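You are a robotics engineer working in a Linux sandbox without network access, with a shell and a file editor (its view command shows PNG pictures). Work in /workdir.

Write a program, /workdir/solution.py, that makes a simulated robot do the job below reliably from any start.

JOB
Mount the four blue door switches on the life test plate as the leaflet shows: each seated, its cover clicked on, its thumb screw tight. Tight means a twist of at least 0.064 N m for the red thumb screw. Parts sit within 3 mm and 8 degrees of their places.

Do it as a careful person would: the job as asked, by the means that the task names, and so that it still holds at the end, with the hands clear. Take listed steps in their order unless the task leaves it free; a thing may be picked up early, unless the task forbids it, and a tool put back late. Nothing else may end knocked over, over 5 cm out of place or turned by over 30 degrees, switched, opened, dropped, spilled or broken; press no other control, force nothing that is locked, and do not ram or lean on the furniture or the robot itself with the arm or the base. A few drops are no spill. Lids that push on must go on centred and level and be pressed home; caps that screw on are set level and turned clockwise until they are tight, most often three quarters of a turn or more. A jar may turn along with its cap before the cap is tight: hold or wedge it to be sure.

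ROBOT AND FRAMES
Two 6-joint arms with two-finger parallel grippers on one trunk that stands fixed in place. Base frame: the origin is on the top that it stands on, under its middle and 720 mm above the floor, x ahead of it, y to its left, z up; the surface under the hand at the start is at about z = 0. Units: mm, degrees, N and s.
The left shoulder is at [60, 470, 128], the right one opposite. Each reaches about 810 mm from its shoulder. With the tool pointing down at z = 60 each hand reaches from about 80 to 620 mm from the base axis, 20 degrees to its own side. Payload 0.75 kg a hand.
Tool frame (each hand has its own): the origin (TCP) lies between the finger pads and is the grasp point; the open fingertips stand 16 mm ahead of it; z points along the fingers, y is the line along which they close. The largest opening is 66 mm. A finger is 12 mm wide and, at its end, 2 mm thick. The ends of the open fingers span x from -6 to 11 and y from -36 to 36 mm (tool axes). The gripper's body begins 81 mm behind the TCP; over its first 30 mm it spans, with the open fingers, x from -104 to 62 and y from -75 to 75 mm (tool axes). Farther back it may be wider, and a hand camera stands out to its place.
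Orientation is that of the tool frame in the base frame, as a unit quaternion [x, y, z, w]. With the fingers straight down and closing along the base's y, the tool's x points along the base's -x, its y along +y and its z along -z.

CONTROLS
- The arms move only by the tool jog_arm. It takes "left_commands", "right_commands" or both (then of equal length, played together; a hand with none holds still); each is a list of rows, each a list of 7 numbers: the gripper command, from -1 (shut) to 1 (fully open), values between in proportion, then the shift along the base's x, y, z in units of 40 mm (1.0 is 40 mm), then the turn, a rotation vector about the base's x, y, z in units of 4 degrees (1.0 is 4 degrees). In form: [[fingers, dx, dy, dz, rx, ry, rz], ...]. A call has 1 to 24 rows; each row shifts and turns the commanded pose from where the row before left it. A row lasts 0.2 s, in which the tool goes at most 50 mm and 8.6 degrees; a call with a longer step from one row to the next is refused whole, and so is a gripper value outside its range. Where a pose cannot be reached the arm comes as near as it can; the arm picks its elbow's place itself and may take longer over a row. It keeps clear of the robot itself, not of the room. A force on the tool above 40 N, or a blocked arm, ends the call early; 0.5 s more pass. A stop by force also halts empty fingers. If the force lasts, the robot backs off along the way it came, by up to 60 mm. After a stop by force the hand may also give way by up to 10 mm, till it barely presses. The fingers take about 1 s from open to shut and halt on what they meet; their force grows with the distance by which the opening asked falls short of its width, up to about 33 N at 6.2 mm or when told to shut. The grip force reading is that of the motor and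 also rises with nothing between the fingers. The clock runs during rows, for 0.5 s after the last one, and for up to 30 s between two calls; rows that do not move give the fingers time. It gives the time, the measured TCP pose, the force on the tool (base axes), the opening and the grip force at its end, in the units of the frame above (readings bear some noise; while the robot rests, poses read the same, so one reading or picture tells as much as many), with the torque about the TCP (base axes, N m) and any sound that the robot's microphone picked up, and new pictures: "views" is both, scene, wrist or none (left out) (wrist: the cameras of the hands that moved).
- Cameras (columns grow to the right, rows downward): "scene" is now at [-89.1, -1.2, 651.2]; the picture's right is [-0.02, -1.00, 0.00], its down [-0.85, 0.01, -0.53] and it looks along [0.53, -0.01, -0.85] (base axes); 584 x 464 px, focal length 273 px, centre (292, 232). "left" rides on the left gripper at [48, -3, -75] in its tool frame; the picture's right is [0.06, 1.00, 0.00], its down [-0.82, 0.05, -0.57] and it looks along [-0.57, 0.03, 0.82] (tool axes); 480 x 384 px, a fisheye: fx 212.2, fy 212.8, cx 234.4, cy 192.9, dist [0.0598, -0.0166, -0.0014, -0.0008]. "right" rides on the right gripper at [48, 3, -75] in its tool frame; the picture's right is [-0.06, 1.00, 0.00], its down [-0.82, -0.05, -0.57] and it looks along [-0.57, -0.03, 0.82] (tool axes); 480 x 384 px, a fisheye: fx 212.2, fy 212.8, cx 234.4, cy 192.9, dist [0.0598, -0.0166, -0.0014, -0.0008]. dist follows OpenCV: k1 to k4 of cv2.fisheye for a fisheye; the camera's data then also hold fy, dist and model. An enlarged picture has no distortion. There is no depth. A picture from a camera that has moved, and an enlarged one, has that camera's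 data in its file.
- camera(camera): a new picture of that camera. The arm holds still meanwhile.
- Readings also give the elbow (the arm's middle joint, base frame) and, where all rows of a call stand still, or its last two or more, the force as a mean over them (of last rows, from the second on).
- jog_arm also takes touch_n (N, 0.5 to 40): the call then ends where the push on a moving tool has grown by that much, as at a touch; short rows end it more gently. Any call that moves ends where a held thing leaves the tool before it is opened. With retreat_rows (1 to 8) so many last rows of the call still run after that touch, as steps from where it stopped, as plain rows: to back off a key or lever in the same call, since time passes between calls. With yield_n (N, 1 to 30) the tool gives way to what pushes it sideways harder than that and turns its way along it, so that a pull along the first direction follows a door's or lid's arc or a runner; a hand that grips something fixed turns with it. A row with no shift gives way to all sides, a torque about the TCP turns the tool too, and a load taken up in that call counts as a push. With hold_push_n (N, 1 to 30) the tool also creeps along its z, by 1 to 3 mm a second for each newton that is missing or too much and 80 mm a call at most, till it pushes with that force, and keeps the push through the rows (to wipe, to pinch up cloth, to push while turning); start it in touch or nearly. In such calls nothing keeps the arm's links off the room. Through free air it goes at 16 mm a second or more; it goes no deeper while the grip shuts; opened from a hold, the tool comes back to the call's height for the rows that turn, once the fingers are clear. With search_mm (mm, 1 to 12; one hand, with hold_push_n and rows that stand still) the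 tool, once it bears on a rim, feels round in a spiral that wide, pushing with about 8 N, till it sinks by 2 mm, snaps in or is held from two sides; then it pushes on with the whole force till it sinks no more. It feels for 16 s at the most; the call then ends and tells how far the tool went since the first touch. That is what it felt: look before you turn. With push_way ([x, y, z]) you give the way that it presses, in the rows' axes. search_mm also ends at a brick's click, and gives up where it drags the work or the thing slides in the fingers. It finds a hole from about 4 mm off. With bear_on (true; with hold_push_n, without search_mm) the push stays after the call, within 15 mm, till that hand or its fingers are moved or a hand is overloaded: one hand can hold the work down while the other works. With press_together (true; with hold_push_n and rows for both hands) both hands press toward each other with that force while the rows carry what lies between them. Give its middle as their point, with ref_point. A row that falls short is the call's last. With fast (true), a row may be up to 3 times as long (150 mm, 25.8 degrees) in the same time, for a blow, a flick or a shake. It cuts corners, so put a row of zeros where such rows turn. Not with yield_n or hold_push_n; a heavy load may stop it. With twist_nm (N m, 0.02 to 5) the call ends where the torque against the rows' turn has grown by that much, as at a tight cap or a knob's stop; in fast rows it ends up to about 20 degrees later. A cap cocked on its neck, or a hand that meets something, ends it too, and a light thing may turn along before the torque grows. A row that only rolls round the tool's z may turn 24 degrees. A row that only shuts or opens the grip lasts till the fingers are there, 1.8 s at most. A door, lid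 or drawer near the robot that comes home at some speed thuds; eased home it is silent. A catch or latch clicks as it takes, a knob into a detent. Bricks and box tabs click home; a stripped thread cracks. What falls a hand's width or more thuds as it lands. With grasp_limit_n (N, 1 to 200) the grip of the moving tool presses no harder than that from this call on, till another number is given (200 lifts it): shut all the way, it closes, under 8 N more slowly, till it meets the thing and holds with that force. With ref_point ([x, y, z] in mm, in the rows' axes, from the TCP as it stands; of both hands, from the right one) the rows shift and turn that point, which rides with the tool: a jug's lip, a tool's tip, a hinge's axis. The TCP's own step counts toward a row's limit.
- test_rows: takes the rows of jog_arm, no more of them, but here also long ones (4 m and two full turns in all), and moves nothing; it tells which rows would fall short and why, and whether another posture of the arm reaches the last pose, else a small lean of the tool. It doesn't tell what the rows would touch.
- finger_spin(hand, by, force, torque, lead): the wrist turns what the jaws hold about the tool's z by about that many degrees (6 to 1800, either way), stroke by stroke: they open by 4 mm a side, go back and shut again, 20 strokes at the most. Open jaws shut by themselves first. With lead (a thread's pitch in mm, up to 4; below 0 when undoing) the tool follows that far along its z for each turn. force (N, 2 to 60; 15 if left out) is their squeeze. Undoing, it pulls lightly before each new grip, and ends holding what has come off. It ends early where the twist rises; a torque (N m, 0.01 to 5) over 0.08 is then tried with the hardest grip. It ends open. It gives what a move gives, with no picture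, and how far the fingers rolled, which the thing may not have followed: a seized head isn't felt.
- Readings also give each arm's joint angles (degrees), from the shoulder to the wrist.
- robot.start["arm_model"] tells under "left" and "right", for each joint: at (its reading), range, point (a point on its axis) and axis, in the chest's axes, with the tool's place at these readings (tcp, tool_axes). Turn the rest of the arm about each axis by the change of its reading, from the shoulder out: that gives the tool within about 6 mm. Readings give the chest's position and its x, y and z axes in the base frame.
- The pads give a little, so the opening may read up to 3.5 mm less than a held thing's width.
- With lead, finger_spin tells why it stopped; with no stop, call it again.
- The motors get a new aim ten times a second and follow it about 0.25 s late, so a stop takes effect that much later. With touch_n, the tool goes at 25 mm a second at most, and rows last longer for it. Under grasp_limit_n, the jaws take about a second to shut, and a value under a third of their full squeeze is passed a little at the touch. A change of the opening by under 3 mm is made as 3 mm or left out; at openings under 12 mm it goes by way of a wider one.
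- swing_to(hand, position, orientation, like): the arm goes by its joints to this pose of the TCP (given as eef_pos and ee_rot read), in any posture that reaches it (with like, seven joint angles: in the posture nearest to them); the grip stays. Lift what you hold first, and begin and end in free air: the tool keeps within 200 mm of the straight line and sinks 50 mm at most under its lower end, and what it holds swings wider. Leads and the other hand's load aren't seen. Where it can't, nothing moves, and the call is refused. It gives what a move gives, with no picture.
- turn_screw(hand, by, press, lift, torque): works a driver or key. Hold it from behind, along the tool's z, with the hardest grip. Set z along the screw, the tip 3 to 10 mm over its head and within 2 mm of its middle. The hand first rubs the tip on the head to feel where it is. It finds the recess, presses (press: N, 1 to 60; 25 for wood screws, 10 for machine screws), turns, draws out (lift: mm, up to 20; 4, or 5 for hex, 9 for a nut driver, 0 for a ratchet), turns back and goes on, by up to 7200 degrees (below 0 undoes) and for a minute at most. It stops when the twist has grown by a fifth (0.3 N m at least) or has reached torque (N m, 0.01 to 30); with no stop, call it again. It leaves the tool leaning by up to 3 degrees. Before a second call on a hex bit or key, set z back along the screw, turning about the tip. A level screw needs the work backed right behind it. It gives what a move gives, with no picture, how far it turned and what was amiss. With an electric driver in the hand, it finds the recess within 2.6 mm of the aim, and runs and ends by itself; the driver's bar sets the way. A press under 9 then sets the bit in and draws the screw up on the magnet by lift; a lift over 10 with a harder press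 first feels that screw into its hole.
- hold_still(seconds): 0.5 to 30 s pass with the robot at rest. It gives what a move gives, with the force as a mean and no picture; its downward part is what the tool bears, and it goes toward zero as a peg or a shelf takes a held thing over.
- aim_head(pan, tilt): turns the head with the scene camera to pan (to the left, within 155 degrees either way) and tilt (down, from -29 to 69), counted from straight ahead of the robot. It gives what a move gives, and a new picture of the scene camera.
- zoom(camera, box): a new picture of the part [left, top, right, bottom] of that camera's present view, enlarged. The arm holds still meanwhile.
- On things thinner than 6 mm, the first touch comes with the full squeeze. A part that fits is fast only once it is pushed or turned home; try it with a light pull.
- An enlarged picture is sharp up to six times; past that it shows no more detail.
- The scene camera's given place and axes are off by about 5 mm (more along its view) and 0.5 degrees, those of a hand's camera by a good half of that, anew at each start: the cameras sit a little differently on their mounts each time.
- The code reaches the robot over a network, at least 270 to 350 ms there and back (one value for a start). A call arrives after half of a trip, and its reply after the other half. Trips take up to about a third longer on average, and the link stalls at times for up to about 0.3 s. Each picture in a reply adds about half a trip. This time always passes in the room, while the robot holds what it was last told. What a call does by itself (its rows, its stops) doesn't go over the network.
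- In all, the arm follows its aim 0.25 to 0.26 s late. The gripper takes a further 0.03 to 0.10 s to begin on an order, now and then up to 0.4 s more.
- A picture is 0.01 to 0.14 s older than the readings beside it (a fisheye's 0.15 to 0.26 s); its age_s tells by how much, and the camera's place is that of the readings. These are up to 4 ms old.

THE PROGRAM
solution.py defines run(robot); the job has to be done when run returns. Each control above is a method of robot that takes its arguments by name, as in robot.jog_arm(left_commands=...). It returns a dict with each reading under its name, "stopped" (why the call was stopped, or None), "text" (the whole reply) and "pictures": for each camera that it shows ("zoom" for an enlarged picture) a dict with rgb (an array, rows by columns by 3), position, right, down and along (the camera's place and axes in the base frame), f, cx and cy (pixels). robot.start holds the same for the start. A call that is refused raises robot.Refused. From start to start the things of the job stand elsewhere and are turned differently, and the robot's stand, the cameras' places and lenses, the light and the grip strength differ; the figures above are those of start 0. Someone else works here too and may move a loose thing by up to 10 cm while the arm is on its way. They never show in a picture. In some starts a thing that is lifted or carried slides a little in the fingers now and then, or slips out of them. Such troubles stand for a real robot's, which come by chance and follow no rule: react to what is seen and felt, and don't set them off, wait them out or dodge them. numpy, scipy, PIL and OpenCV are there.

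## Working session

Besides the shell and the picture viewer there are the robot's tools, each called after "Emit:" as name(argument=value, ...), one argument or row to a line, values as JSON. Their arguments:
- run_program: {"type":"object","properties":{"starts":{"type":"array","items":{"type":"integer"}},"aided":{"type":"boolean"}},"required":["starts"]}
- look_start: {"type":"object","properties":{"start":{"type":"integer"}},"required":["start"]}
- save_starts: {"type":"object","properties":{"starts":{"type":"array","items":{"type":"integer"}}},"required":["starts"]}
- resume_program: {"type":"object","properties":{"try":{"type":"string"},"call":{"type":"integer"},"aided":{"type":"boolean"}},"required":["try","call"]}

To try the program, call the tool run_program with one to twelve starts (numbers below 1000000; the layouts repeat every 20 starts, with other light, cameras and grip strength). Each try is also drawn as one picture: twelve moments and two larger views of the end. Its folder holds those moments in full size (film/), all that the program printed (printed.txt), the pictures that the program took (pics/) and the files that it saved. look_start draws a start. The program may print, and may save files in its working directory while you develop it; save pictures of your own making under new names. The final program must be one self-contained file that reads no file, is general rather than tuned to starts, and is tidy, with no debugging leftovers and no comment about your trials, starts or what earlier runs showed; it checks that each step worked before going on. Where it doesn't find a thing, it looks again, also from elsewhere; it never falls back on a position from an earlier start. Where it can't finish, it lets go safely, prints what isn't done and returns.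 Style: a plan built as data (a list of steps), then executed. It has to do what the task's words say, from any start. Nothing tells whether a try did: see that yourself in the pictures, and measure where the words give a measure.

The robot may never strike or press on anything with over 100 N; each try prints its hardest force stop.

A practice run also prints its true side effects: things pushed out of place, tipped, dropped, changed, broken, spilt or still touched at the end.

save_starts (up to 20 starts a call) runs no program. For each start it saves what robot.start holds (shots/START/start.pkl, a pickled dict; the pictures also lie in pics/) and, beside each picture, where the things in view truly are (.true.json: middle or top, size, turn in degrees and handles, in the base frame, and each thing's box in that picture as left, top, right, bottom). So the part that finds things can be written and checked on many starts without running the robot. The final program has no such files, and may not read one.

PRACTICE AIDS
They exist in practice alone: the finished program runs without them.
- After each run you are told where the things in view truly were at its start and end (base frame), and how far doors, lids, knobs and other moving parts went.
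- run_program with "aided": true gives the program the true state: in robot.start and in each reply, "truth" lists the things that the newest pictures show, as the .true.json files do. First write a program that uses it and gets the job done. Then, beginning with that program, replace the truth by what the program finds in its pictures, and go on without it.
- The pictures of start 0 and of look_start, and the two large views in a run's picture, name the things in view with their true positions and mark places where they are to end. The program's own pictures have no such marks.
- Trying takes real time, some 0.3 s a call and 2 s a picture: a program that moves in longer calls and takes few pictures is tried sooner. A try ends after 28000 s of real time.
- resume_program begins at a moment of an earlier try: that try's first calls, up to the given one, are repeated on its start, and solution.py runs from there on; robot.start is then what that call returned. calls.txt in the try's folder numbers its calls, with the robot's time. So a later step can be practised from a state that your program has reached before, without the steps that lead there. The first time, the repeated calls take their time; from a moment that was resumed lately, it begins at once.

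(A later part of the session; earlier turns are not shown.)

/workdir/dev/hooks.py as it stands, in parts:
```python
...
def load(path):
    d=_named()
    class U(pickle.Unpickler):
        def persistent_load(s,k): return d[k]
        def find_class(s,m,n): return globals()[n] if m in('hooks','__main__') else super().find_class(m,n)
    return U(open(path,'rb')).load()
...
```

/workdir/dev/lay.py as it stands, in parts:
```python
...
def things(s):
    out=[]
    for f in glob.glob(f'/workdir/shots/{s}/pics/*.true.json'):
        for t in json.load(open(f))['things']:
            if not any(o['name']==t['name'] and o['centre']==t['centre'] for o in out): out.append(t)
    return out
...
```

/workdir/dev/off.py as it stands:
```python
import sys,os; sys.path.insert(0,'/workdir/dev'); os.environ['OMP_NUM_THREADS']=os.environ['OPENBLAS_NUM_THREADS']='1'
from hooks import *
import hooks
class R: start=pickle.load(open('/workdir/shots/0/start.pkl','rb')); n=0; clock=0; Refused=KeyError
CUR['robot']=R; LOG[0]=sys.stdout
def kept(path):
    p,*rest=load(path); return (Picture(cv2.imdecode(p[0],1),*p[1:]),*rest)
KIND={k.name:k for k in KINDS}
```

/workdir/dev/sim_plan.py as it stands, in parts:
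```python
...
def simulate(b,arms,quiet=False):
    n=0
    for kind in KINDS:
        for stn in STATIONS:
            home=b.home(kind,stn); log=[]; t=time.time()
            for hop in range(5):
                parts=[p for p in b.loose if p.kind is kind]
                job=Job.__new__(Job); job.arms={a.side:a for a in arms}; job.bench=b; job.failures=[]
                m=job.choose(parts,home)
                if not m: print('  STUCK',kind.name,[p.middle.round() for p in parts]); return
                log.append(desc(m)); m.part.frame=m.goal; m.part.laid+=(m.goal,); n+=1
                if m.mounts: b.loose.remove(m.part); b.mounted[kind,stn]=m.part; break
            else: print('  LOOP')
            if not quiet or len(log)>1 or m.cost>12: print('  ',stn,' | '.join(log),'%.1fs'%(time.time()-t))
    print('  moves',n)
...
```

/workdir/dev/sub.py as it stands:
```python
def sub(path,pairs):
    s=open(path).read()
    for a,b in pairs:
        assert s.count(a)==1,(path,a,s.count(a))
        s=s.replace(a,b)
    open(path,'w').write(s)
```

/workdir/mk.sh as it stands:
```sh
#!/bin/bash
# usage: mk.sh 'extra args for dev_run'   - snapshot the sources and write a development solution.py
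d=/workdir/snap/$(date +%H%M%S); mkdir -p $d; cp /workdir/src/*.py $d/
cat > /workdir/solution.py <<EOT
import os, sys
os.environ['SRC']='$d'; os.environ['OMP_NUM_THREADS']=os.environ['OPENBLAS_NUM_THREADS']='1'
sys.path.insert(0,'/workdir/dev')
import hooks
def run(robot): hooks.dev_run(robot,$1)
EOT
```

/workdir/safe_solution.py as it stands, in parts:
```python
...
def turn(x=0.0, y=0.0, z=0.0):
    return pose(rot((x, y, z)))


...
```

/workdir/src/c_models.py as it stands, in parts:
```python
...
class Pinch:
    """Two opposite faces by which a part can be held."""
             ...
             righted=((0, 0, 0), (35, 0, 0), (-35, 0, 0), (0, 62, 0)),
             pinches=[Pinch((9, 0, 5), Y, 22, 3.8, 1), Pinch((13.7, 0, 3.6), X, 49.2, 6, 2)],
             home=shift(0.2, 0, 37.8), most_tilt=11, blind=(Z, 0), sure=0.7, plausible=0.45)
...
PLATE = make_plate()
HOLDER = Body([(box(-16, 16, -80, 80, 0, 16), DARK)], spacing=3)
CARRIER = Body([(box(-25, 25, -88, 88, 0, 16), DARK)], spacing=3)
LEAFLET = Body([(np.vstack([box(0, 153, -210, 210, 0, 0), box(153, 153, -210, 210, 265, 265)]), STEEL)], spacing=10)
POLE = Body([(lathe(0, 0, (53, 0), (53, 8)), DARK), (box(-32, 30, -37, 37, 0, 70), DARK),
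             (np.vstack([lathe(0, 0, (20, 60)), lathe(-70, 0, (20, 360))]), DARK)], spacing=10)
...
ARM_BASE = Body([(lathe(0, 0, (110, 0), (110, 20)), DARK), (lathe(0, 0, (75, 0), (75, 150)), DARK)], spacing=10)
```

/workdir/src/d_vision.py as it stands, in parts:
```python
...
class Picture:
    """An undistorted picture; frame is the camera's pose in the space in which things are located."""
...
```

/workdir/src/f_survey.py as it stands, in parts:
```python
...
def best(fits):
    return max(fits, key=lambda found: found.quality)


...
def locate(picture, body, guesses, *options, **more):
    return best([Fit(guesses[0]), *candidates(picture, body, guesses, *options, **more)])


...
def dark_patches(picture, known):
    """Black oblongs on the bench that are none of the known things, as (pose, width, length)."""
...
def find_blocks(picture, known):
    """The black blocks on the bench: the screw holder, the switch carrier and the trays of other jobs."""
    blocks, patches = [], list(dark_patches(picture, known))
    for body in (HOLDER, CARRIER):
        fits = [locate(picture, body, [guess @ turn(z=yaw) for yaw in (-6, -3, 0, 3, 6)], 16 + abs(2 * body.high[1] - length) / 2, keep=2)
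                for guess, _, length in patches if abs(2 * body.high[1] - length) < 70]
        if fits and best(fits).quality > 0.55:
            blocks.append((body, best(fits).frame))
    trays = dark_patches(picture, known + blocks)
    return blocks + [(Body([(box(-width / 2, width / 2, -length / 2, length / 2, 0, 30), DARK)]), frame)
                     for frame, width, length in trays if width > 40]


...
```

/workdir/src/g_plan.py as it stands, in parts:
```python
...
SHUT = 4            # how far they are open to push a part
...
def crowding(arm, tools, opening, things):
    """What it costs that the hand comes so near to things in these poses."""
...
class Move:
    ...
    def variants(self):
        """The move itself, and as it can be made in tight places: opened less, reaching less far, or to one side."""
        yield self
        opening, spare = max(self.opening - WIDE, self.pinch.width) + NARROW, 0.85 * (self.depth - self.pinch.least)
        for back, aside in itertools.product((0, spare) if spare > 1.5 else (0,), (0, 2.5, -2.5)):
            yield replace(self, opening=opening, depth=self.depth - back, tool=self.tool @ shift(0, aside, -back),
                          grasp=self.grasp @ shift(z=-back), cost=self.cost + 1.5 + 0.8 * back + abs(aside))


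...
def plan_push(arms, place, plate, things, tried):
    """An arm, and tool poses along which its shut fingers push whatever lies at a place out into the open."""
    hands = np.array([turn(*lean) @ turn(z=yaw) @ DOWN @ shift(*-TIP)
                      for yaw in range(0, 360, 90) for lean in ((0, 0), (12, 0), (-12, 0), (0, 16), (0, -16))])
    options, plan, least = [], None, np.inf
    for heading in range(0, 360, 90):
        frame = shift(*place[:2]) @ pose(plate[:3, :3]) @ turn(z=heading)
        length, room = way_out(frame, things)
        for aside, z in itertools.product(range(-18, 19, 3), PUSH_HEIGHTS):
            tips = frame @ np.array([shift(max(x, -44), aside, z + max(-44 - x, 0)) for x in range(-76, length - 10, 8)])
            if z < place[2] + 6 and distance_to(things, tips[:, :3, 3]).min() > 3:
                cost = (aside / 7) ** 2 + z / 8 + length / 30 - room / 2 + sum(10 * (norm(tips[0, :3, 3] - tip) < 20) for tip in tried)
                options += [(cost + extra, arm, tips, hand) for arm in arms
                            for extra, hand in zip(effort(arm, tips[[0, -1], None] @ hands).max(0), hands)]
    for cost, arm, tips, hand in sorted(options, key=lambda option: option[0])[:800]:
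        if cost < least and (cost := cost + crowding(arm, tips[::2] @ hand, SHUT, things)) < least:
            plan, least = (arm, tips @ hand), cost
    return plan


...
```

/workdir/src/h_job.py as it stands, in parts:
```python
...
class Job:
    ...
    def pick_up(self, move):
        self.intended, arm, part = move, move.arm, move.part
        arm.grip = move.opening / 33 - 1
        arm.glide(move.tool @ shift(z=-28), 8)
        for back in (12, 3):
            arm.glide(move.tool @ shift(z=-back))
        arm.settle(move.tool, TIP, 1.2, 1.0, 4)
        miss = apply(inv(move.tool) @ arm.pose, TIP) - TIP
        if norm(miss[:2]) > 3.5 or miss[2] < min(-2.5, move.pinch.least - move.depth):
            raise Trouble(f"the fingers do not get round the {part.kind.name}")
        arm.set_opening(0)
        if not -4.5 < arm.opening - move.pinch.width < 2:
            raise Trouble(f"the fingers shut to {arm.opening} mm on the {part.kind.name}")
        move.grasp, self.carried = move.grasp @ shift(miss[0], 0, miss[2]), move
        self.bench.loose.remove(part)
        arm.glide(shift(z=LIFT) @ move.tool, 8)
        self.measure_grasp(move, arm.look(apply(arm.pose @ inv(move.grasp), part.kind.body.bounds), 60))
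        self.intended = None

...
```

```bash
cd /workdir/dev; python3 - <<'EOF'
from sub import sub
sub('/workdir/src/g_plan.py',[
('(aside / 7) ** 2 + z / 8 +','(aside / 5) ** 2 + z / 4 +'),
('(cost := cost + crowding(arm, tips[::2] @ hand, SHUT, things))','(cost := cost + crowding(arm, tips[::2] @ hand, SHUT, things) / 2)'),
])
EOF
cat > lint.py <<'EOF'
"""undefined and unused names, attributes never set, long lines"""
import ast,glob,builtins,re,sys,symtable
src=''.join(open(f).read() for f in sorted(glob.glob('/workdir/src/[a-y]_*.py')))
tree=ast.parse(src); top=symtable.symtable(src,'s','exec')
defined={s.get_name() for s in top.get_symbols() if s.is_assigned() or s.is_imported() or s.is_namespace()}|set(dir(builtins))
used=set()
def walk(t):
    for s in t.get_symbols():
        if s.is_referenced() and (s.is_global() or t is top):
            used.add(s.get_name())
            if s.get_name() not in defined: print('undefined',s.get_name(),'in',t.get_name())
        if t is not top and t.get_type()=='function' and s.is_local() and not s.is_referenced() and not s.get_name().startswith(('_','.')) and s.get_name()!='self':
            def freed(u): return any(s.get_name() in c.get_frees() for c in u.get_children() if c.get_type()=='function')
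            if not freed(t): print('unused local',s.get_name(),'in',t.get_name())
    for c in t.get_children(): walk(c)
walk(top)
print('unused globals',sorted(defined-used-set(dir(builtins))))
sets={n.attr for n in ast.walk(tree) if isinstance(n,ast.Attribute) and isinstance(n.ctx,ast.Store)}|{n.name for n in ast.walk(tree) if isinstance(n,ast.FunctionDef)}|{n.target.id for n in ast.walk(tree) if isinstance(n,ast.AnnAssign)}
loads={n.attr for n in ast.walk(tree) if isinstance(n,ast.Attribute) and isinstance(n.ctx,ast.Load)}
import numpy as np,cv2,itertools
known=set(dir(np))|set(dir(np.ndarray))|set(dir(cv2))|set(dir(list))|set(dir(dict))|set(dir(set))|set(dir(str))|set(dir(itertools))
print('never set',sorted(loads-sets-known)); 
meth={f.name for c in ast.walk(tree) if isinstance(c,ast.ClassDef) for f in c.body if isinstance(f,ast.FunctionDef)}|{n.attr for n in ast.walk(tree) if isinstance(n,ast.Attribute) and isinstance(n.ctx,ast.Store)}
print('never read',sorted(meth-loads-{'__init__'}))
print('long lines',[(i+1,len(l)) for i,l in enumerate(src.split('\n')) if len(l)>140], 'lines',src.count('\n'))
EOF
python3 lint.py; sed -i 's/job.failures=\[\]/job.failures=[]/' sim_plan.py; (python3 sim_plan.py 0 1 2 4 5 > /tmp/p1.txt 2>&1 & python3 sim_plan.py 7 13 15 16 > /tmp/p2.txt 2>&1; wait); cat /tmp/p1.txt /tmp/p2.txt
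```

```text
unused local x in lathe
unused local y in lathe
unused local count in lathe
unused local outward in __init__
unused local is_ring in __init__
unused local eye in range_to
unused local most in distance_to
unused local flat in distance_to
unused local point in near
unused local reach in near
unused local frame in resting
unused local loops in make_plate
unused local k in make_plate
unused local wedge in make_fingers
unused local point in jacobian
unused local way in glide
unused local sigma in candidates
unused local guess in find_plate
unused local picture in find_leaflets
unused local plate in find_leaflets
unused local y in find_leaflets
unused local guess in find_blocks
unused local without in things
unused local draw in route
unused local hands in plan_push
unused local frame in views_of
unused local height in views_of
unused local plate in plan_calibration
unused local things in plan_calibration
unused local frame in view
unused local height in view
unused globals ['KINDS', 'run']
never set ['Refused', 'aim_head', 'as_matrix', 'as_quat', 'as_rotvec', 'camera', 'distortPoints', 'from_matrix', 'from_quat', 'jog_arm', 'neighbors', 'simplices', 'sliding_window_view', 'start', 'stride_tricks', 'swing_to', 'x', 'zoom']
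never read []
long lines [(938, 142), (1180, 147), (1211, 144), (1275, 141)] lines 1908
start 0 survey 17.2 6.2 [0, 0, 0]
   FL l sw(142,187) p0 o34 t1->S(160,175) t1 c2.4 | l sw(160,175) p0 o34 t29->M(314,128) t0 c1.6 1.0s
   FL r co(351,-103) p0 o39 t9->S(210,100) t10 c2.7 | l co(210,100) p0 o39 t0->M(314,128) t0 c0.0 1.3s
   FL l sc(210,9) p0 o37 t0->S(185,50) t0 c9.7 | l sc(185,50) p0 o37 t0->S(185,50) t0 c9.2 | l sc(185,50) p0 o37 t35->M(328,128) t55 c8.5 5.1s
  moves 16
start 1 survey 14.8 6.2 [0, 0, 0]
   FL r sw(360,-11) p0 o34 t8->S(185,25) t39 c9.0 | l sw(185,25) p0 o34 t23->M(314,128) t4 c1.7 2.7s
   FR l co(368,60) p1 o66 t1->S(185,100) t0 c6.9 | l co(185,100) p0 o39 t0->M(314,76) t0 c0.0 7.8s
   FL l co(370,136) p1 o59 t1->S(210,200) t0 c16.0 | l co(210,200) p0 o39 t0->M(314,128) t0 c0.0 4.1s
   FR r sc(324,-113) p0 o37 t0->S(310,-125) t0 c9.3 | r sc(310,-125) p0 o30 t33->M(328,76) t59 c19.2 20.1s
   FL l sc(250,98) p1 o53 t15->S(185,100) t15 c14.7 | l sc(185,100) p0 o37 t30->M(328,128) t59 c11.5 17.1s
  moves 17
start 2 survey 16.5 11.8 [0, 0, 0]
   FL r co(147,-41) p0 o39 t10->S(210,0) t9 c2.4 | l co(210,0) p0 o39 t0->M(314,128) t0 c0.0 1.2s
   RL l sc(242,92) p0 o30 t33->M(328,24) t59 c16.1 3.3s
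   FR r sc(154,-174) p0 o37 t4->S(185,-125) t4 c9.6 | r sc(185,-125) p0 o30 t33->M(328,76) t59 c19.2 11.8s
   FL r sc(437,-68) p0 o37 t0->S(435,-100) t0 c9.4 | l sc(435,-100) p0 o37 t35->M(328,128) t54 c8.6 6.8s
  moves 15
start 4 survey 16.7 5.1 [0, 0, 0]
   RL l sw(203,167) p0 o34 t5->S(110,250) t8 c4.9 | l sw(110,250) p0 o34 t29->M(214,24) t0 c1.6 3.5s
   FR l sw(108,182) p0 o34 t11->S(185,325) t15 c5.4 | l sw(185,325) p0 o34 t29->M(214,76) t0 c1.8 3.0s
   FL l sw(358,278) p1 o61 t3->S(185,350) t5 c44.2 | l sw(185,350) p1 o61 t40->S(260,375) t51 c17.1 | l sw(260,375) p0 o34 t23->M(214,128) t4 c1.7 2.6s
   FR r co(131,-154) p0 o39 t9->S(160,-150) t10 c3.3 | r co(160,-150) p0 o39 t0->M(214,76) t0 c2.1 0.7s
  STUCK cover [array([ 77., -23.,  10.])]
start 5 survey 13.5 4.7 [0, 0, 0]
   FR l sw(369,172) p0 o34 t1->S(385,250) t1 c3.3 | l sw(385,250) p0 o34 t29->M(214,76) t0 c1.6 1.1s
   FL l sw(47,113) p0 o44 t42->S(260,350) t35 c25.0 | l sw(260,350) p0 o34 t29->M(214,128) t0 c1.6 0.4s
  STUCK cover [array([83., -6.,  9.])]
start 7 survey 19.1 7.0 [0, 0, 0]
   FL l sw(111,106) p1 o61 t18->S(110,125) t34 c11.6 | l sw(110,125) p0 o34 t29->M(314,228) t0 c1.6 1.0s
   FR r co(453,-170) p0 o39 t0->S(260,-50) t0 c1.5 | l co(260,-50) p0 o39 t0->M(314,176) t0 c0.0 1.9s
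   FL r co(344,-129) p0 o39 t8->S(285,-25) t10 c2.7 | l co(285,-25) p0 o39 t0->M(314,228) t0 c0.0 1.5s
   RL r sc(362,-28) p0 o30 t32->M(328,124) t59 c12.2 2.4s
   FR l sc(257,192) p0 o37 t8->S(185,200) t0 c9.8 | l sc(185,200) p0 o30 t33->M(328,176) t59 c13.4 14.5s
   FL r sc(346,13) p0 o30 t15->S(310,-24) t4 c12.6 | l sc(310,-24) p0 o30 t33->M(328,228) t59 c13.4 8.6s
  moves 17
start 13 survey 14.2 5.0 [0, 0, 0]
   FR r co(95,-180) p0 o39 t14->S(160,50) t14 c5.8 | l co(160,50) p0 o39 t4->M(264,76) t4 c1.9 3.4s
   FL r co(530,-202) p0 o39 t4->S(435,0) t4 c32.6 | l co(435,0) p0 o39 t10->M(264,128) t10 c2.9 2.2s
   RR l sc(442,342) p0 o30 t33->M(278,-28) t59 c12.7 0.9s
   RL l sc(424,89) p0 o37 t0->S(435,75) t0 c9.9 | l sc(435,75) p0 o37 t30->M(278,24) t59 c11.9 7.1s
   FR l sc(138,119) p0 o37 t9->S(160,225) t10 c11.4 | l sc(160,225) p0 o30 t30->M(278,76) t59 c14.6 4.6s
   FL l sc(104,161) p0 o37 t20->S(235,325) t19 c12.1 | l sc(235,325) p0 o37 t39->M(278,128) t50 c7.9 1.6s
  moves 17
start 15 survey 14.4 4.6 [0, 0, 0]
   FR r sw(433,-68) p0 o34 t8->M(314,76) t19 c12.8 0.2s
   FL l sw(240,16) p1 o61 t5->S(160,200) t5 c42.5 | l sw(160,200) p1 o61 t44->S(160,200) t47 c17.6 | l sw(160,200) p0 o34 t29->M(314,128) t0 c1.6 3.8s
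   FR r co(106,-52) p0 o39 t24->S(210,50) t25 c5.2 | l co(210,50) p0 o39 t0->M(314,76) t0 c0.0 1.6s
   FL l co(149,95) p0 o39 t19->S(160,125) t20 c5.4 | l co(160,125) p0 o39 t0->M(314,128) t0 c0.0 1.0s
   FL r sc(214,-31) p0 o37 t1->S(210,-50) t0 c9.4 | l sc(210,-50) p0 o30 t33->M(328,128) t59 c16.1 6.6s
  moves 17
start 16 survey 14.3 6.4 [0, 0, 0]
   FL r co(107,-3) p0 o39 t19->S(160,100) t19 c6.7 | l co(160,100) p0 o39 t4->M(264,178) t4 c0.6 0.6s
   RR r sc(241,-89) p0 o37 t29->M(278,22) t59 c12.3 5.5s
   RL l sc(280,234) p0 o30 t37->M(278,74) t54 c12.5 5.5s
   FR l sc(88,314) p0 o30 t15->S(135,249) t4 c12.2 | l sc(135,249) p0 o37 t30->M(278,126) t59 c12.6 21.6s
   FL l sc(321,138) p1 o46 t10->S(160,200) t10 c18.0 | l sc(160,200) p0 o30 t33->M(278,178) t59 c16.7 19.1s
  moves 15
```

```bash
cd /workdir/dev; python3 - <<'EOF'
from sub import sub
sub('/workdir/src/g_plan.py',[('0.85 * (self.depth - self.pinch.least)','min(0.6 * self.depth, self.depth - self.pinch.least)'),('if spare > 1.5 else','if spare > 1.8 else')])
sub('/workdir/src/c_models.py',[('Y, 22, 3.8, 1)','Y, 22, 3.8, 0)')])
sub('/workdir/src/h_job.py',[('move.pinch.least - move.depth)','move.pinch.least + 1 - move.depth)')])
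EOF
sed -i "s/        if t is not top and t.get_type()=='function' and s.is_local()/        if 0 and s.is_local()/" lint.py
(python3 sim_plan.py 4 5 > /tmp/p1.txt 2>&1 & python3 sv3.py > /tmp/p2.txt 2>&1; wait); cat /tmp/p1.txt /tmp/p2.txt; python3 - <<'EOF'
from lay import things
for s in (4,15):
    for t in things(s):
        if 'blue' in t['name']: print(s,t)
EOF
```

```text
start 4 survey 13.6 4.7 [0, 0, 0]
   RL l sw(203,167) p0 o34 t5->S(110,250) t8 c4.9 | l sw(110,250) p0 o34 t29->M(214,24) t0 c1.6 3.3s
   FR l sw(108,182) p0 o34 t11->S(185,325) t15 c5.4 | l sw(185,325) p0 o34 t29->M(214,76) t0 c1.8 2.3s
   FL l sw(358,278) p1 o61 t3->S(185,350) t5 c44.2 | l sw(185,350) p1 o61 t40->S(260,375) t51 c17.1 | l sw(260,375) p0 o34 t23->M(214,128) t4 c1.7 2.5s
   FR r co(131,-154) p0 o39 t9->S(160,-150) t10 c3.3 | r co(160,-150) p0 o39 t0->M(214,76) t0 c2.1 2.3s
  STUCK cover [array([ 77., -23.,  10.])]
start 5 survey 11.9 4.2 [0, 0, 0]
   FR l sw(369,172) p0 o34 t1->S(385,250) t1 c3.3 | l sw(385,250) p0 o34 t29->M(214,76) t0 c1.6 0.9s
   FL l sw(47,113) p0 o44 t42->S(260,350) t35 c25.0 | l sw(260,350) p0 o34 t29->M(214,128) t0 c1.6 0.3s
   FL l co(83,-5) p0 o49 t39->S(260,325) t40 c28.8 | l co(260,325) p0 o39 t0->M(214,128) t0 c0.0 0.4s
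   RL r sc(99,-149) p0 o37 t19->S(210,-175) t19 c11.2 | r sc(210,-175) p0 o37 t30->M(228,24) t59 c9.2 18.4s
   FR r sc(285,11) p0 o30 t9->S(310,-100) t9 c16.3 | l sc(310,-100) p0 o30 t37->M(228,76) t55 c12.2 27.4s
   FL r sc(148,-29) p1 o46 t11->S(185,-125) t10 c27.8 | r sc(185,-125) p0 o37 t0->S(310,-100) t0 c10.0 | l sc(310,-100) p0 o37 t35->M(228,128) t55 c8.4 16.5s
  moves 19
/030_start0 9s [0, 0, 0] [-5.5 -0.5] ['L(542,-19)', 'L(505,-470)', 'H(423,51)', 'C(345,250)', 'T64x118(338,-301)'] sw(442,179,12|28) sw(181,289,11|29) sw(340,335,18|0) sw(144,186,12|29) sc(471,-60,9|90) sc(320,-225,9|91) sc(213,9,9|90) sc(144,75,9|90) co(429,-141,9|0) co(205,-108,9|0) co(356,-102,9|0) co(282,-161,9|0)
030_start13 9s [0, 0, 0] [-1.2 -4.7] ['L(482,79)', 'L(452,-466)', 'H(368,54)', 'C(292,254)', 'T64x119(284,-297)'] sw(217,203,12|29) sw(325,340,11|28) sw(290,419,12|29) sw(135,50,19|0) sc(137,123,9|90) sc(103,165,9|89) sc(440,348,9|90) sc(424,95,9|88) co(224,-161,9|2) co(426,-83,9|1) co(531,-196,9|1) co(96,-177,9|0)
030_start16 9s [0, 0, 0] [-0.1  2.9] ['L(465,64)', 'L(446,-425)', 'H(366,97)', 'C(289,296)', 'T65x119(281,-255)'] sw(181,236,18|1) sw(383,372,12|29) sw(393,222,12|29) sw(233,399,12|29) sc(86,312,9|90) sc(278,231,9|90) sc(240,-91,9|89) sc(319,135,9|88) co(130,156,9|1) co(184,-23,9|0) co(106,-6,9|2) co(134,65,9|1)
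/030_start7 8s [0, 0, 0] [-2.8  3.6] ['L(507,93)', 'L(497,-377)', 'H(420,146)', 'C(345,345)', 'T65x119(332,-207)'] sw(172,130,12|29) sw(112,103,18|1) sw(159,250,12|28) sw(360,247,15|25) sc(433,-77,9|90) sc(347,10,9|90) sc(259,189,11|98) sc(363,-31,9|89) co(265,-63,9|0) co(454,-173,9|0) co(238,37,9|1) co(345,-133,9|1)
033_start22 7s [0, 0, 0] [ 5.3 -6.1] ['L(514,169)', 'L(495,-466)', 'H(412,56)', 'C(357,263)', 'T65x122(323,-294)'] sw(321,379,12|29) sw(408,167,12|29) sw(274,215,15|15) sw(144,220,18|0) sc(147,-168,9|90) sc(430,-61,9|90) sc(236,98,9|90) sc(371,-23,8|82) co(237,-151,9|1) co(341,-131,9|0) co(141,-36,8|0) co(151,91,8|0)
033_start23 7s [0, 0, 0] [ 0.9 -2.7] ['L(526,51)', 'L(498,-469)', 'H(415,53)', 'C(340,253)', 'T65x118(327,-297)'] sw(243,62,18|0) sw(183,277,12|29) sw(207,170,12|29) sw(360,356,13|28) sc(443,-69,9|89) sc(428,-149,9|89) sc(439,191,9|90) sc(175,94,9|89) co(269,-106,9|2) co(513,-208,9|1) co(353,-151,9|1) co(168,-156,9|0)
033_start24 7s [0, 0, 0] [ 4.3 -2.9] ['L(398,137)', 'L(393,-468)', 'H(313,52)', 'C(236,243)', 'T65x117(227,-297)'] sw(197,170,15|24) sw(351,281,8|83) sw(332,168,12|29) sw(96,181,19|2) sc(350,31,9|87) sc(258,316,9|89) sc(263,7,8|81) sc(2,216,9|89) co(248,-108,8|1) co(127,-152,8|1) co(314,-154,9|2) co(72,-21,9|1)
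033_start25 7s [0, 0, 0] [-5.7 -2.9] ['L(428,106)', 'L(398,-470)', 'H(323,52)', 'C(249,252)', 'T62x115(233,-297)'] sw(49,112,19|3) sw(293,183,12|29) sw(375,174,12|29) sw(307,410,12|28) sc(102,-145,9|90) sc(194,332,9|89) sc(152,-26,8|83) sc(289,13,9|90) co(349,-192,9|1) co(356,-133,9|0) co(254,-113,8|1) co(87,-2,9|1)
033_start26 7s [0, 0, 0] [-4.1 -7.6] ['L(531,31)', 'L(503,-464)', 'H(421,57)', 'C(346,257)', 'T64x121(334,-293)'] sw(251,62,12|29) sw(364,-10,14|20) sw(194,161,18|0) sw(125,139,12|29) sc(439,311,9|90) sc(439,378,9|89) sc(396,134,9|89) sc(205,94,9|89) co(388,-202,9|1) co(402,-115,9|1) co(270,-116,9|0) co(135,-24,9|0)
033_start28 7s [0, 0, 0] [-9.6  0.9] ['L(535,-10)', 'L(505,-475)', 'H(428,48)', 'C(354,249)', 'T64x118(338,-301)'] sw(367,132,16|29) sw(453,307,12|28) sw(200,340,12|29) sw(230,216,18|0) sc(411,-70,9|86) sc(313,369,9|89) sc(266,163,9|89) sc(175,0,9|89) co(373,-132,9|1) co(218,-71,9|1) co(460,171,9|1) co(164,64,9|1)
033_start29 14s [0, 0, 0] [1.5 3.8] ['L(504,-3)', 'L(496,-476)', 'H(416,45)', 'C(341,245)', 'T64x120(328,-306)'] sw(442,176,12|29) sw(188,128,12|29) sw(155,297,18|0) sw(79,117,11|29) sc(398,176,9|90) sc(349,-85,9|90) sc(204,37,9|89) sc(254,28,10|95) co(147,-227,9|1) co(346,-182,9|0) co(281,-182,9|1) co(189,-45,9|1)
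033_start30 13s [0, 0, 0] [11.9  1.0] ['L(493,93)', 'L(481,-426)', 'H(406,97)', 'C(333,297)', 'T65x118(315,-253)'] sw(134,74,12|28) sw(229,278,18|0) sw(361,359,12|28) sw(176,261,12|30) sc(206,-14,9|89) sc(370,-110,10|93) sc(439,228,9|89) sc(217,173,9|89) co(301,-60,9|1) co(299,-144,8|1) co(160,-105,9|1) co(489,-170,8|0)
034_start31 11s [0, 0, 0] [5.4 2.4] ['L(516,69)', 'L(491,-475)', 'H(411,47)', 'C(337,246)', 'T65x118(325,-304)'] sw(201,321,12|29) sw(256,320,12|28) sw(191,168,12|29) sw(255,159,18|1) sc(113,108,9|89) sc(388,181,9|88) sc(315,390,9|90) sc(242,22,9|90) co(185,-23,9|1) co(286,-213,8|1) co(395,-146,9|1) co(45,-79,9|0)
034_start32 15s [0, 0, 0] [ 3.2 -0.0] ['L(518,2)', 'L(491,-472)', 'H(414,49)', 'C(235,276)', 'T69x123(323,-301)'] sw(462,331,12|29) sw(378,193,11|29) sw(380,270,12|29) sw(154,344,18|1) sc(281,175,9|90) sc(430,-96,9|90) sc(458,122,9|89) sc(243,60,9|90) co(201,-109,9|1) co(146,138,9|0) co(322,-113,9|1) co(163,27,9|2)
034_start33 11s [0, 0, 0] [5.9 5.8] ['L(475,67)', 'L(439,-479)', 'H(361,44)', 'C(287,244)', 'T64x118(274,-307)'] sw(287,409,12|28) sw(212,194,12|29) sw(321,329,11|28) sw(129,41,19|0) sc(131,115,9|89) sc(97,157,9|89) sc(436,335,9|90) sc(417,83,9|89) co(87,-185,9|0) co(216,-170,9|2) co(419,-95,9|1) co(522,-209,9|1)
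034_start34 11s [0, 0, 0] [6.5 0.2] ['L(520,-17)', 'L(493,-473)', 'H(411,49)', 'C(336,249)', 'T64x119(323,-301)'] sw(330,176,12|29) sw(73,276,12|28) sw(162,164,11|29) sw(163,242,18|0) sc(460,-108,9|90) sc(301,-235,9|89) sc(292,-103,9|89) sc(132,-11,9|89) co(361,-111,9|1) co(451,185,9|1) co(161,104,9|0) co(221,-182,9|2)
034_start35 15s [0, 0, 0] [-1.0 -1.5] ['L(501,38)', 'L(497,-470)', 'H(419,51)', 'C(344,251)', 'T64x121(329,-299)'] sw(199,301,18|0) sw(431,-67,13|28) sw(341,402,12|28) sw(240,18,7|86) sc(393,335,8|90) sc(437,-203,9|91) sc(428,-127,9|87) sc(214,-30,9|89) co(331,-133,9|1) co(150,97,9|0) co(195,-262,9|0) co(106,-51,9|0)
034_start37 9s [0, 0, 0] [4.8 5.6] ['L(493,35)', 'L(496,-477)', 'H(412,44)', 'C(251,194)', 'T65x119(328,-308)'] sw(249,40,12|29) sw(161,167,18|17) sw(172,320,12|30) sw(194,77,18|1) sc(376,95,9|89) sc(386,241,9|91) sc(437,164,9|89) sc(469,286,9|91) co(423,-116,9|2) co(454,-266,9|2) co(249,-200,9|1) co(291,-105,9|1)
034_start38 9s [0, 0, 0] [ 0.9 -3.7] ['L(465,150)', 'L(497,-420)', 'H(417,103)', 'C(343,303)', 'T64x118(328,-247)'] sw(403,256,12|29) sw(268,428,13|28) sw(420,332,18|6) sw(110,243,12|28) sc(506,-117,9|89) sc(292,-137,9|84) sc(218,126,9|89) sc(337,-89,9|89) co(143,-112,9|1) co(186,7,9|1) co(191,199,9|1) co(364,-173,9|0)
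034_start39 10s [0, 0, 0] [-1.6  5.7] ['L(513,22)', 'L(500,-477)', 'H(419,44)', 'C(343,244)', 'T65x119(332,-307)'] sw(395,300,12|28) sw(281,367,12|29) sw(376,117,12|29) sw(470,184,18|1) sc(185,37,9|89) sc(127,32,8|84) sc(378,-28,9|89) sc(382,48,9|89) co(340,-101,9|1) co(429,-143,9|1) co(283,-144,9|1) co(229,-35,9|2)
034_start41 11s [0, 0, 0] [ 2.2 -0.6] ['L(521,37)', 'L(494,-471)', 'H(346,236)', 'C(353,227)', 'T65x120(327,-300)', 'T48x163(408,49)'] sw(379,313,11|29) sw(202,60,12|29) sw(441,254,18|0) sw(357,-11,22|15) sc(420,-179,8|84) sc(288,-172,9|89) sc(321,-112,9|90) sc(246,99,9|90) co(365,61,8|0) co(342,-227,9|1) co(366,136,9|1) co(211,-86,9|2)
034_start42 9s [0, 0, 0] [-3.1  4.3] ['L(522,158)', 'L(502,-477)', 'H(421,45)', 'C(365,251)', 'T66x119(332,-306)'] sw(330,368,12|28) sw(417,156,12|28) sw(282,204,17|15) sw(153,209,18|0) sc(155,-178,9|90) sc(439,-72,9|89) sc(244,88,9|90) sc(379,-33,9|88) co(245,-162,9|1) co(160,81,9|0) co(350,-142,9|0) co(149,-45,8|0)
034_start45 8s [0, 0, 0] [0.2 0.2] ['L(423,103)', 'L(395,-472)', 'H(316,49)', 'C(243,249)', 'T63x117(229,-301)'] sw(44,110,18|2) sw(287,180,12|29) sw(368,171,12|29) sw(300,406,12|28) sc(97,-149,9|89) sc(187,328,9|89) sc(147,-29,8|83) sc(283,10,9|89) co(344,-195,9|1) co(350,-136,9|1) co(249,-116,9|1) co(82,-5,9|0)
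034_start47 7s [0, 0, 0] [  1.7 -10.0] ['L(492,110)', 'L(499,-361)', 'H(416,160)', 'C(342,361)', 'T63x120(327,-191)'] sw(357,262,15|26) sw(155,262,12|29) sw(168,141,12|28) sw(109,114,18|1) sc(343,23,9|89) sc(255,201,11|98) sc(428,-63,8|89) sc(358,-17,9|89) co(448,-157,9|2) co(261,-50,9|2) co(234,49,9|2) co(340,-118,9|1)
4 {'name': 'blue door switch', 'centre': [340.0, 165.0, 8.0], 'size': [45.0, 18.0, 28.0], 'yaw': 170.0, 'tilt': 29, 'foot_top_z': [-15.0, 31.0], 'box': [261, 178, 270, 193]}
4 {'name': 'blue door switch', 'centre': [101.0, 179.0, 14.0], 'size': [45.0, 18.0, 28.0], 'yaw': -166.0, 'tilt': 0, 'foot_top_z': [0.0, 28.0], 'box': [239, 246, 246, 262]}
4 {'name': 'blue door switch', 'centre': [203.0, 169.0, 10.0], 'size': [45.0, 18.0, 28.0], 'yaw': -138.0, 'tilt': 21, 'foot_top_z': [-11.0, 31.0], 'box': [249, 215, 260, 230]}
4 {'name': 'blue door switch', 'centre': [352.0, 276.0, 8.0], 'size': [45.0, 18.0, 28.0], 'yaw': -59.0, 'tilt': 85, 'foot_top_z': [-2.0, 18.0], 'box': [225, 173, 239, 185]}
15 {'name': 'blue door switch', 'centre': [245.0, 20.0, 8.0], 'size': [45.0, 18.0, 28.0], 'yaw': -56.0, 'tilt': 85, 'foot_top_z': [-2.0, 18.0], 'box': [316, 221, 333, 232]}
15 {'name': 'blue door switch', 'centre': [198.0, 300.0, 14.0], 'size': [45.0, 18.0, 28.0], 'yaw': 55.0, 'tilt': 0, 'foot_top_z': [0.0, 28.0], 'box': [226, 206, 238, 222]}
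15 {'name': 'blue door switch', 'centre': [342.0, 400.0, 8.0], 'size': [45.0, 18.0, 28.0], 'yaw': 133.0, 'tilt': 29, 'foot_top_z': [-15.0, 31.0], 'box': [215, 164, 229, 175]}
15 {'name': 'blue door switch', 'centre': [429.0, -68.0, 8.0], 'size': [45.0, 18.0, 28.0], 'yaw': -14.0, 'tilt': 29, 'foot_top_z': [-15.0, 31.0], 'box': [359, 178, 369, 190]}
```

```bash
cd /workdir/runs; grep -E "choose|TROUBLE|in hand|opening" 033_start24/dev.txt | grep -A6 -E "co\((7[0-9]|8[0-9])," | head -30; grep -E "survey|TROUBLE|=====" 034_start41/dev.txt | cut -c1-230 | head -40
```

```text
 340  707.1   choose 1 l co(73,-21) p1 o66 t31 q[  75   42   70   33   82 -119]->S(335,325) t30 c19.8 0.3s
 346  725.9   choose 1 l co(72,-22) p1 o66 t30 q[  75   42   71   33   82 -121]->S(335,325) t30 c13.0 0.3s
 352  737.2       opening 0 -> 48.7 moved [ 0.2 -0.9  1.5] F [-1.7  2.3 -0.6] grip 33.2
 354  739.3   in hand open 48.7 q 0.75 0.75 change [-1.0 -0.4 -0.5] [0.5 0.8 0.3] centre [ 1.5 -0.4 14.8]
 360  753.3       opening 60.7 -> 60.8 moved [ 0.1 -0.2  0.2] F [-0.3  0.7 -0.4] grip 0.1
 361  755.8   choose 1 l co(335,325) p0 o39 t0 q[  26    5  128    5   47 -152]->M(209,130) t0 c0.0 0.2s
 364  760.8   choose 1 l co(334,324) p0 o39 t0 q[  26    5  128    5   47 -152]->M(209,130) t0 c-3.0 0.2s
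 369  770.0       opening 0 -> 21.4 moved [-0.3  0.8 -0.8] F [0.1 0.3 0.7] grip 33.1
   0    0.0 ===== 0 draw the arms back cpu 2
   6   13.4 ===== 1 find the plate and the parts cpu 2
  21   14.8 survey 14.7s missing [0, 0, 0] sw(379,313,11|29) sw(203,60,11|29) sw(442,254,18|0) sw(359,-11,19|15) sc(420,-179,9|84) sc(288,-172,9|89) sc(321,-112,9|90) sc(246,99,9|90) co(365,61,8|0) co(342,-227,9|1) co(366,136,9|1)
  21   14.8 ===== 2 calibrate the left arm cpu 20
  41   91.4 ===== 3 calibrate the right arm cpu 32
  63  146.0 ===== 4 seat the switch at RR cpu 42
  73  156.7 survey 7.6s missing [0, 0, 0] sw(379,313,11|29) sw(203,60,11|29) sw(442,254,18|0) sw(359,-11,19|16) sc(420,-179,9|83) sc(288,-172,9|89) sc(321,-112,9|89) sc(247,99,9|90) co(365,61,8|0) co(341,-227,9|1) co(366,136,9|1) 
 100  215.8 ===== 5 seat the switch at RL cpu 58
 116  249.0 TROUBLE seat the switch at RL : dropped on purpose
 121  259.5 ===== 5 seat the switch at RL cpu 61
 128  259.5 survey 9.4s missing [0, 0, 0] sw(379,313,11|29) sw(359,-11,19|17) sw(317,41,14|167) sc(420,-179,9|83) sc(289,-172,9|89) sc(246,99,9|89) sc(321,-112,9|89) co(365,61,8|0) co(341,-227,9|1) co(211,-86,9|2) co(366,136,9|2) 
 172  410.6 ===== 6 seat the switch at FR cpu 133
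 217  507.5 ===== 7 seat the switch at FL cpu 149
 256  588.3 TROUBLE seat the switch at FL : dropped on purpose
 261  598.2 ===== 7 seat the switch at FL cpu 158
 268  598.2 survey 20.5s missing [1, 1, 0] sc(420,-179,9|83) sc(288,-172,9|89) sc(247,99,9|90) sc(321,-112,9|89) co(342,-227,9|1) co(211,-86,9|2) co(367,136,9|1) fixtures 10
 291  726.0 TROUBLE seat the switch at FL : the fingers shut to 0.0 mm on the switch
 297  736.6 ===== 7 seat the switch at FL cpu 255
 304  736.6 survey 8.1s missing [0, 0, 0] sw(387,101,7|89) sc(420,-179,9|83) sc(289,-172,9|89) sc(321,-112,9|90) sc(247,99,9|89) co(364,61,9|0) co(341,-227,9|1) co(211,-86,9|2) co(366,136,9|1) fixtures 9
 307  757.6 TROUBLE seat the switch at FL : no switch is within reach
 312  791.7 ===== 7 seat the switch at FL cpu 291
 319  791.7 survey 7.0s missing [0, 0, 0] sw(384,101,10|95) sc(420,-179,9|83) sc(289,-172,9|89) sc(321,-112,9|90) sc(247,99,9|89) co(342,-227,9|1) co(364,61,9|0) co(211,-86,9|2) co(366,136,9|1) fixtures 9
 322  812.0 TROUBLE seat the switch at FL : no switch is within reach
 327  850.2 ===== 7 seat the switch at FL cpu 331
 334  850.2 survey 18.1s missing [1, 1, 0] sc(289,-172,9|89) sc(420,-179,9|83) sc(321,-112,9|89) sc(247,99,9|89) co(342,-227,9|1) co(211,-86,9|2) co(367,136,9|1) fixtures 10
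 382 1022.7 TROUBLE seat the switch at FL : no switch is in view
```

```bash
cd /workdir/dev; python3 - <<'EOF'
from sub import sub
sub('/workdir/src/c_models.py',[('Pinch((13.7, 0, 3.6), X, 49.2, 6, 2)','Pinch((13.7, 0, 5), X, 49.2, 6, 0)')])
EOF
cat > blk1.py <<'EOF'
from off import *
import glob
for d in sorted(glob.glob('/workdir/runs/03[34]_*')):
    f=sorted(glob.glob(d+'/sv*.pkl'))[0]
    b,p=load(f); B=Picture(*p[1]); known=[t for t in b.fixtures if t[0] in (PLATE,POLE,ARM_BASE,LEAFLET)]
    out=[]
    for guess,w,length in dark_patches(B,known):
        s='(%d,%d %dx%d)'%(*guess[:2,3],w,length)
        for body in (HOLDER,CARRIER):
            if abs(2*body.high[1]-length)<70:
                r=locate(B,body,[guess@turn(z=yaw) for yaw in (-6,-3,0,3,6)],16+abs(2*body.high[1]-length)/2,keep=2); s+=' %s%.2f'%('HC'[body is CARRIER],r.quality)
        out.append(s)
    print(d[-7:],' | '.join(out),flush=True)
EOF
python3 blk1.py; python3 sim_plan.py 4 | tail -6; cp ../runs/034_start41/o0021_survey.jpg /tmp/a.jpg
```

```text
start22 (281,237 54x88) | (323,-294 65x122) H0.29 C0.25 | (405,55 47x163) H0.75 C0.42 | (368,260 56x155) H0.40 C0.85
start23 (327,-297 65x118) H0.30 C0.26 | (338,249 59x186) H0.59 C0.76 | (410,52 45x162) H0.71 C0.43
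start24 (227,-297 65x117) H0.30 C0.26 | (236,240 62x192) H0.60 C0.67 | (316,52 59x162) H0.60 C0.42
start25 (233,-297 62x115) H0.29 C0.25 | (245,250 57x184) H0.57 C0.81 | (317,52 44x160) H0.76 C0.41
start26 (334,-293 64x121) H0.27 C0.25 | (340,254 56x186) H0.55 C0.73 | (411,57 51x160) H0.67 C0.43
start28 (338,-301 64x118) H0.32 C0.25 | (350,246 59x188) H0.55 C0.87 | (423,48 45x162) H0.78 C0.42
start29 (328,-306 64x120) H0.31 C0.23 | (335,241 56x188) H0.60 C0.68 | (410,45 44x160) H0.74 C0.40
start30 (315,-253 65x118) H0.31 C0.34 | (399,95 47x164) H0.64 C0.42 | (328,293 61x191) H0.54 C0.67
start31 (325,-304 65x118) H0.28 C0.24 | (332,243 57x185) H0.60 C0.67 | (407,46 43x161) H0.69 C0.20
start32 (229,272 61x182) H0.35 C0.68 | (323,-301 69x123) H0.32 C0.32 | (418,46 70x164) H0.77 C0.46
start33 (274,-307 64x118) H0.31 C0.24 | (283,238 64x184) H0.62 C0.65 | (357,44 45x161) H0.77 C0.43
start34 (323,-301 64x119) H0.28 C0.24 | (330,246 56x187) H0.58 C0.68 | (404,49 46x160) H0.75 C0.43
start35 (329,-299 64x121) H0.32 C0.26 | (337,248 56x187) H0.64 C0.73 | (412,50 48x162) H0.81 C0.43
start37 (253,193 52x174) H0.51 C0.73 | (328,-308 65x119) H0.30 C0.26 | (404,44 50x160) H0.66 C0.39
start38 (328,-247 64x118) H0.29 C0.31 | (413,102 45x163) H0.70 C0.52 | (341,288 88x189) H0.58 C0.75
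start39 (332,-307 65x119) H0.30 C0.24 | (340,244 65x186) H0.57 C0.69 | (413,43 48x162) H0.66 C0.44
start41 (327,-300 65x120) H0.30 C0.25 | (408,49 48x163) H0.63 C0.41 | (349,224 70x188) H0.68 C0.66
start42 (273,225 19x86) | (332,-306 66x119) H0.29 C0.26 | (415,43 46x164) H0.81 C0.41 | (377,249 56x155) H0.64 C0.78
start45 (229,-301 63x117) H0.31 C0.24 | (239,246 56x183) H0.70 C0.70 | (310,49 45x159) H0.73 C0.41
start47 (327,-191 63x120) H0.36 C0.30 | (336,357 59x187) H0.56 C0.92 | (410,158 46x164) H0.78 C0.43
   FL r co(77,-23) p1 o59 t32->S(310,-75) t30 c21.6 | l co(310,-75) p0 o39 t10->M(214,128) t10 c2.5 0.6s
   RR r sc(357,28) p0 o30 t26->M(228,-28) t59 c14.6 3.7s
   RL l sc(264,313) p0 o30 t33->M(228,24) t59 c20.0 2.4s
   FR l sc(269,4) p0 o30 t31->M(228,76) t50 c23.2 16.2s
   FL l sc(8,213) p1 o53 t40->S(235,325) t40 c20.1 | l sc(235,325) p0 o37 t35->M(228,128) t54 c8.5 0.8s
  moves 19
```

View /tmp/a.jpg

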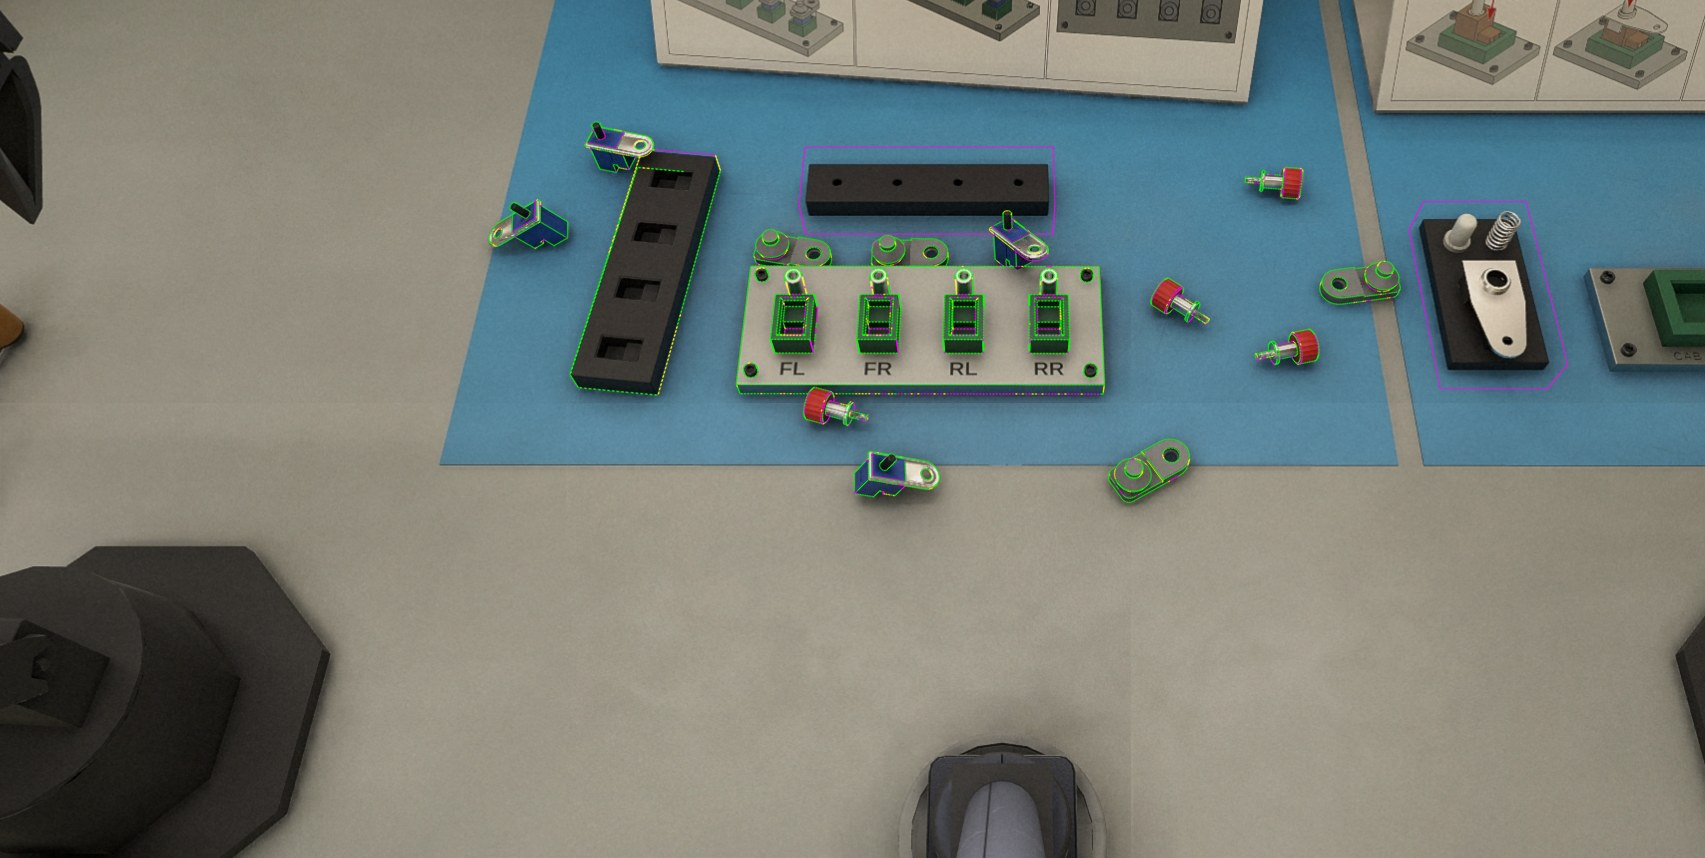

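```bash
cd /workdir/dev; python3 - <<'EOF'
from sub import sub
sub('/workdir/src/f_survey.py',[('''    """The black blocks on the bench: the screw holder, the switch carrier and the trays of other jobs."""
    blocks, patches = [], list(dark_patches(picture, known))
    for body in (HOLDER, CARRIER):
''','''    """The black blocks on the bench: the switch carrier, the screw holder and the trays of other jobs."""
    blocks = []
    for body in (CARRIER, HOLDER):
'''),('for guess, _, length in patches if','for guess, _, length in dark_patches(picture, known + blocks) if'),('best(fits).quality > 0.55:','best(fits).quality > 0.53:')])
EOF
python3 sv3.py /workdir/runs/034_start41 /workdir/runs/034_start45 /workdir/runs/033_start24 /workdir/runs/033_start22 | cut -c1-150; python3 lint.py; cd /workdir; ./mk.sh "drops=1,cap=3000,attempts=7"
```

```text
034_start41 12s [0, 0, 0] [ 2.2 -0.6] ['L(521,37)', 'L(494,-471)', 'C(353,227)', 'H(415,50)', 'T65x120(327,-300)'] sw(379,313,11|29) sw(202,60,12|29) 
034_start45 8s [0, 0, 0] [0.2 0.2] ['L(423,103)', 'L(395,-472)', 'C(243,249)', 'H(316,49)', 'T63x117(229,-301)'] sw(44,110,18|2) sw(287,180,12|29) sw(
033_start24 10s [0, 0, 0] [ 4.3 -2.9] ['L(398,137)', 'L(393,-468)', 'C(236,243)', 'H(313,52)', 'T65x117(227,-297)'] sw(197,170,15|24) sw(351,281,8|83)
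033_start22 8s [0, 0, 0] [ 5.3 -6.1] ['L(514,169)', 'L(495,-466)', 'C(357,263)', 'H(412,56)', 'T65x122(323,-294)'] sw(321,379,12|29) sw(408,167,12|29)
unused globals ['KINDS', 'run']
never set ['Refused', 'aim_head', 'as_matrix', 'as_quat', 'as_rotvec', 'camera', 'distortPoints', 'from_matrix', 'from_quat', 'jog_arm', 'neighbors', 'simplices', 'sliding_window_view', 'start', 'stride_tricks', 'swing_to', 'x', 'zoom']
never read []
long lines [(938, 142), (1180, 147), (1211, 144), (1275, 141)] lines 1908
```

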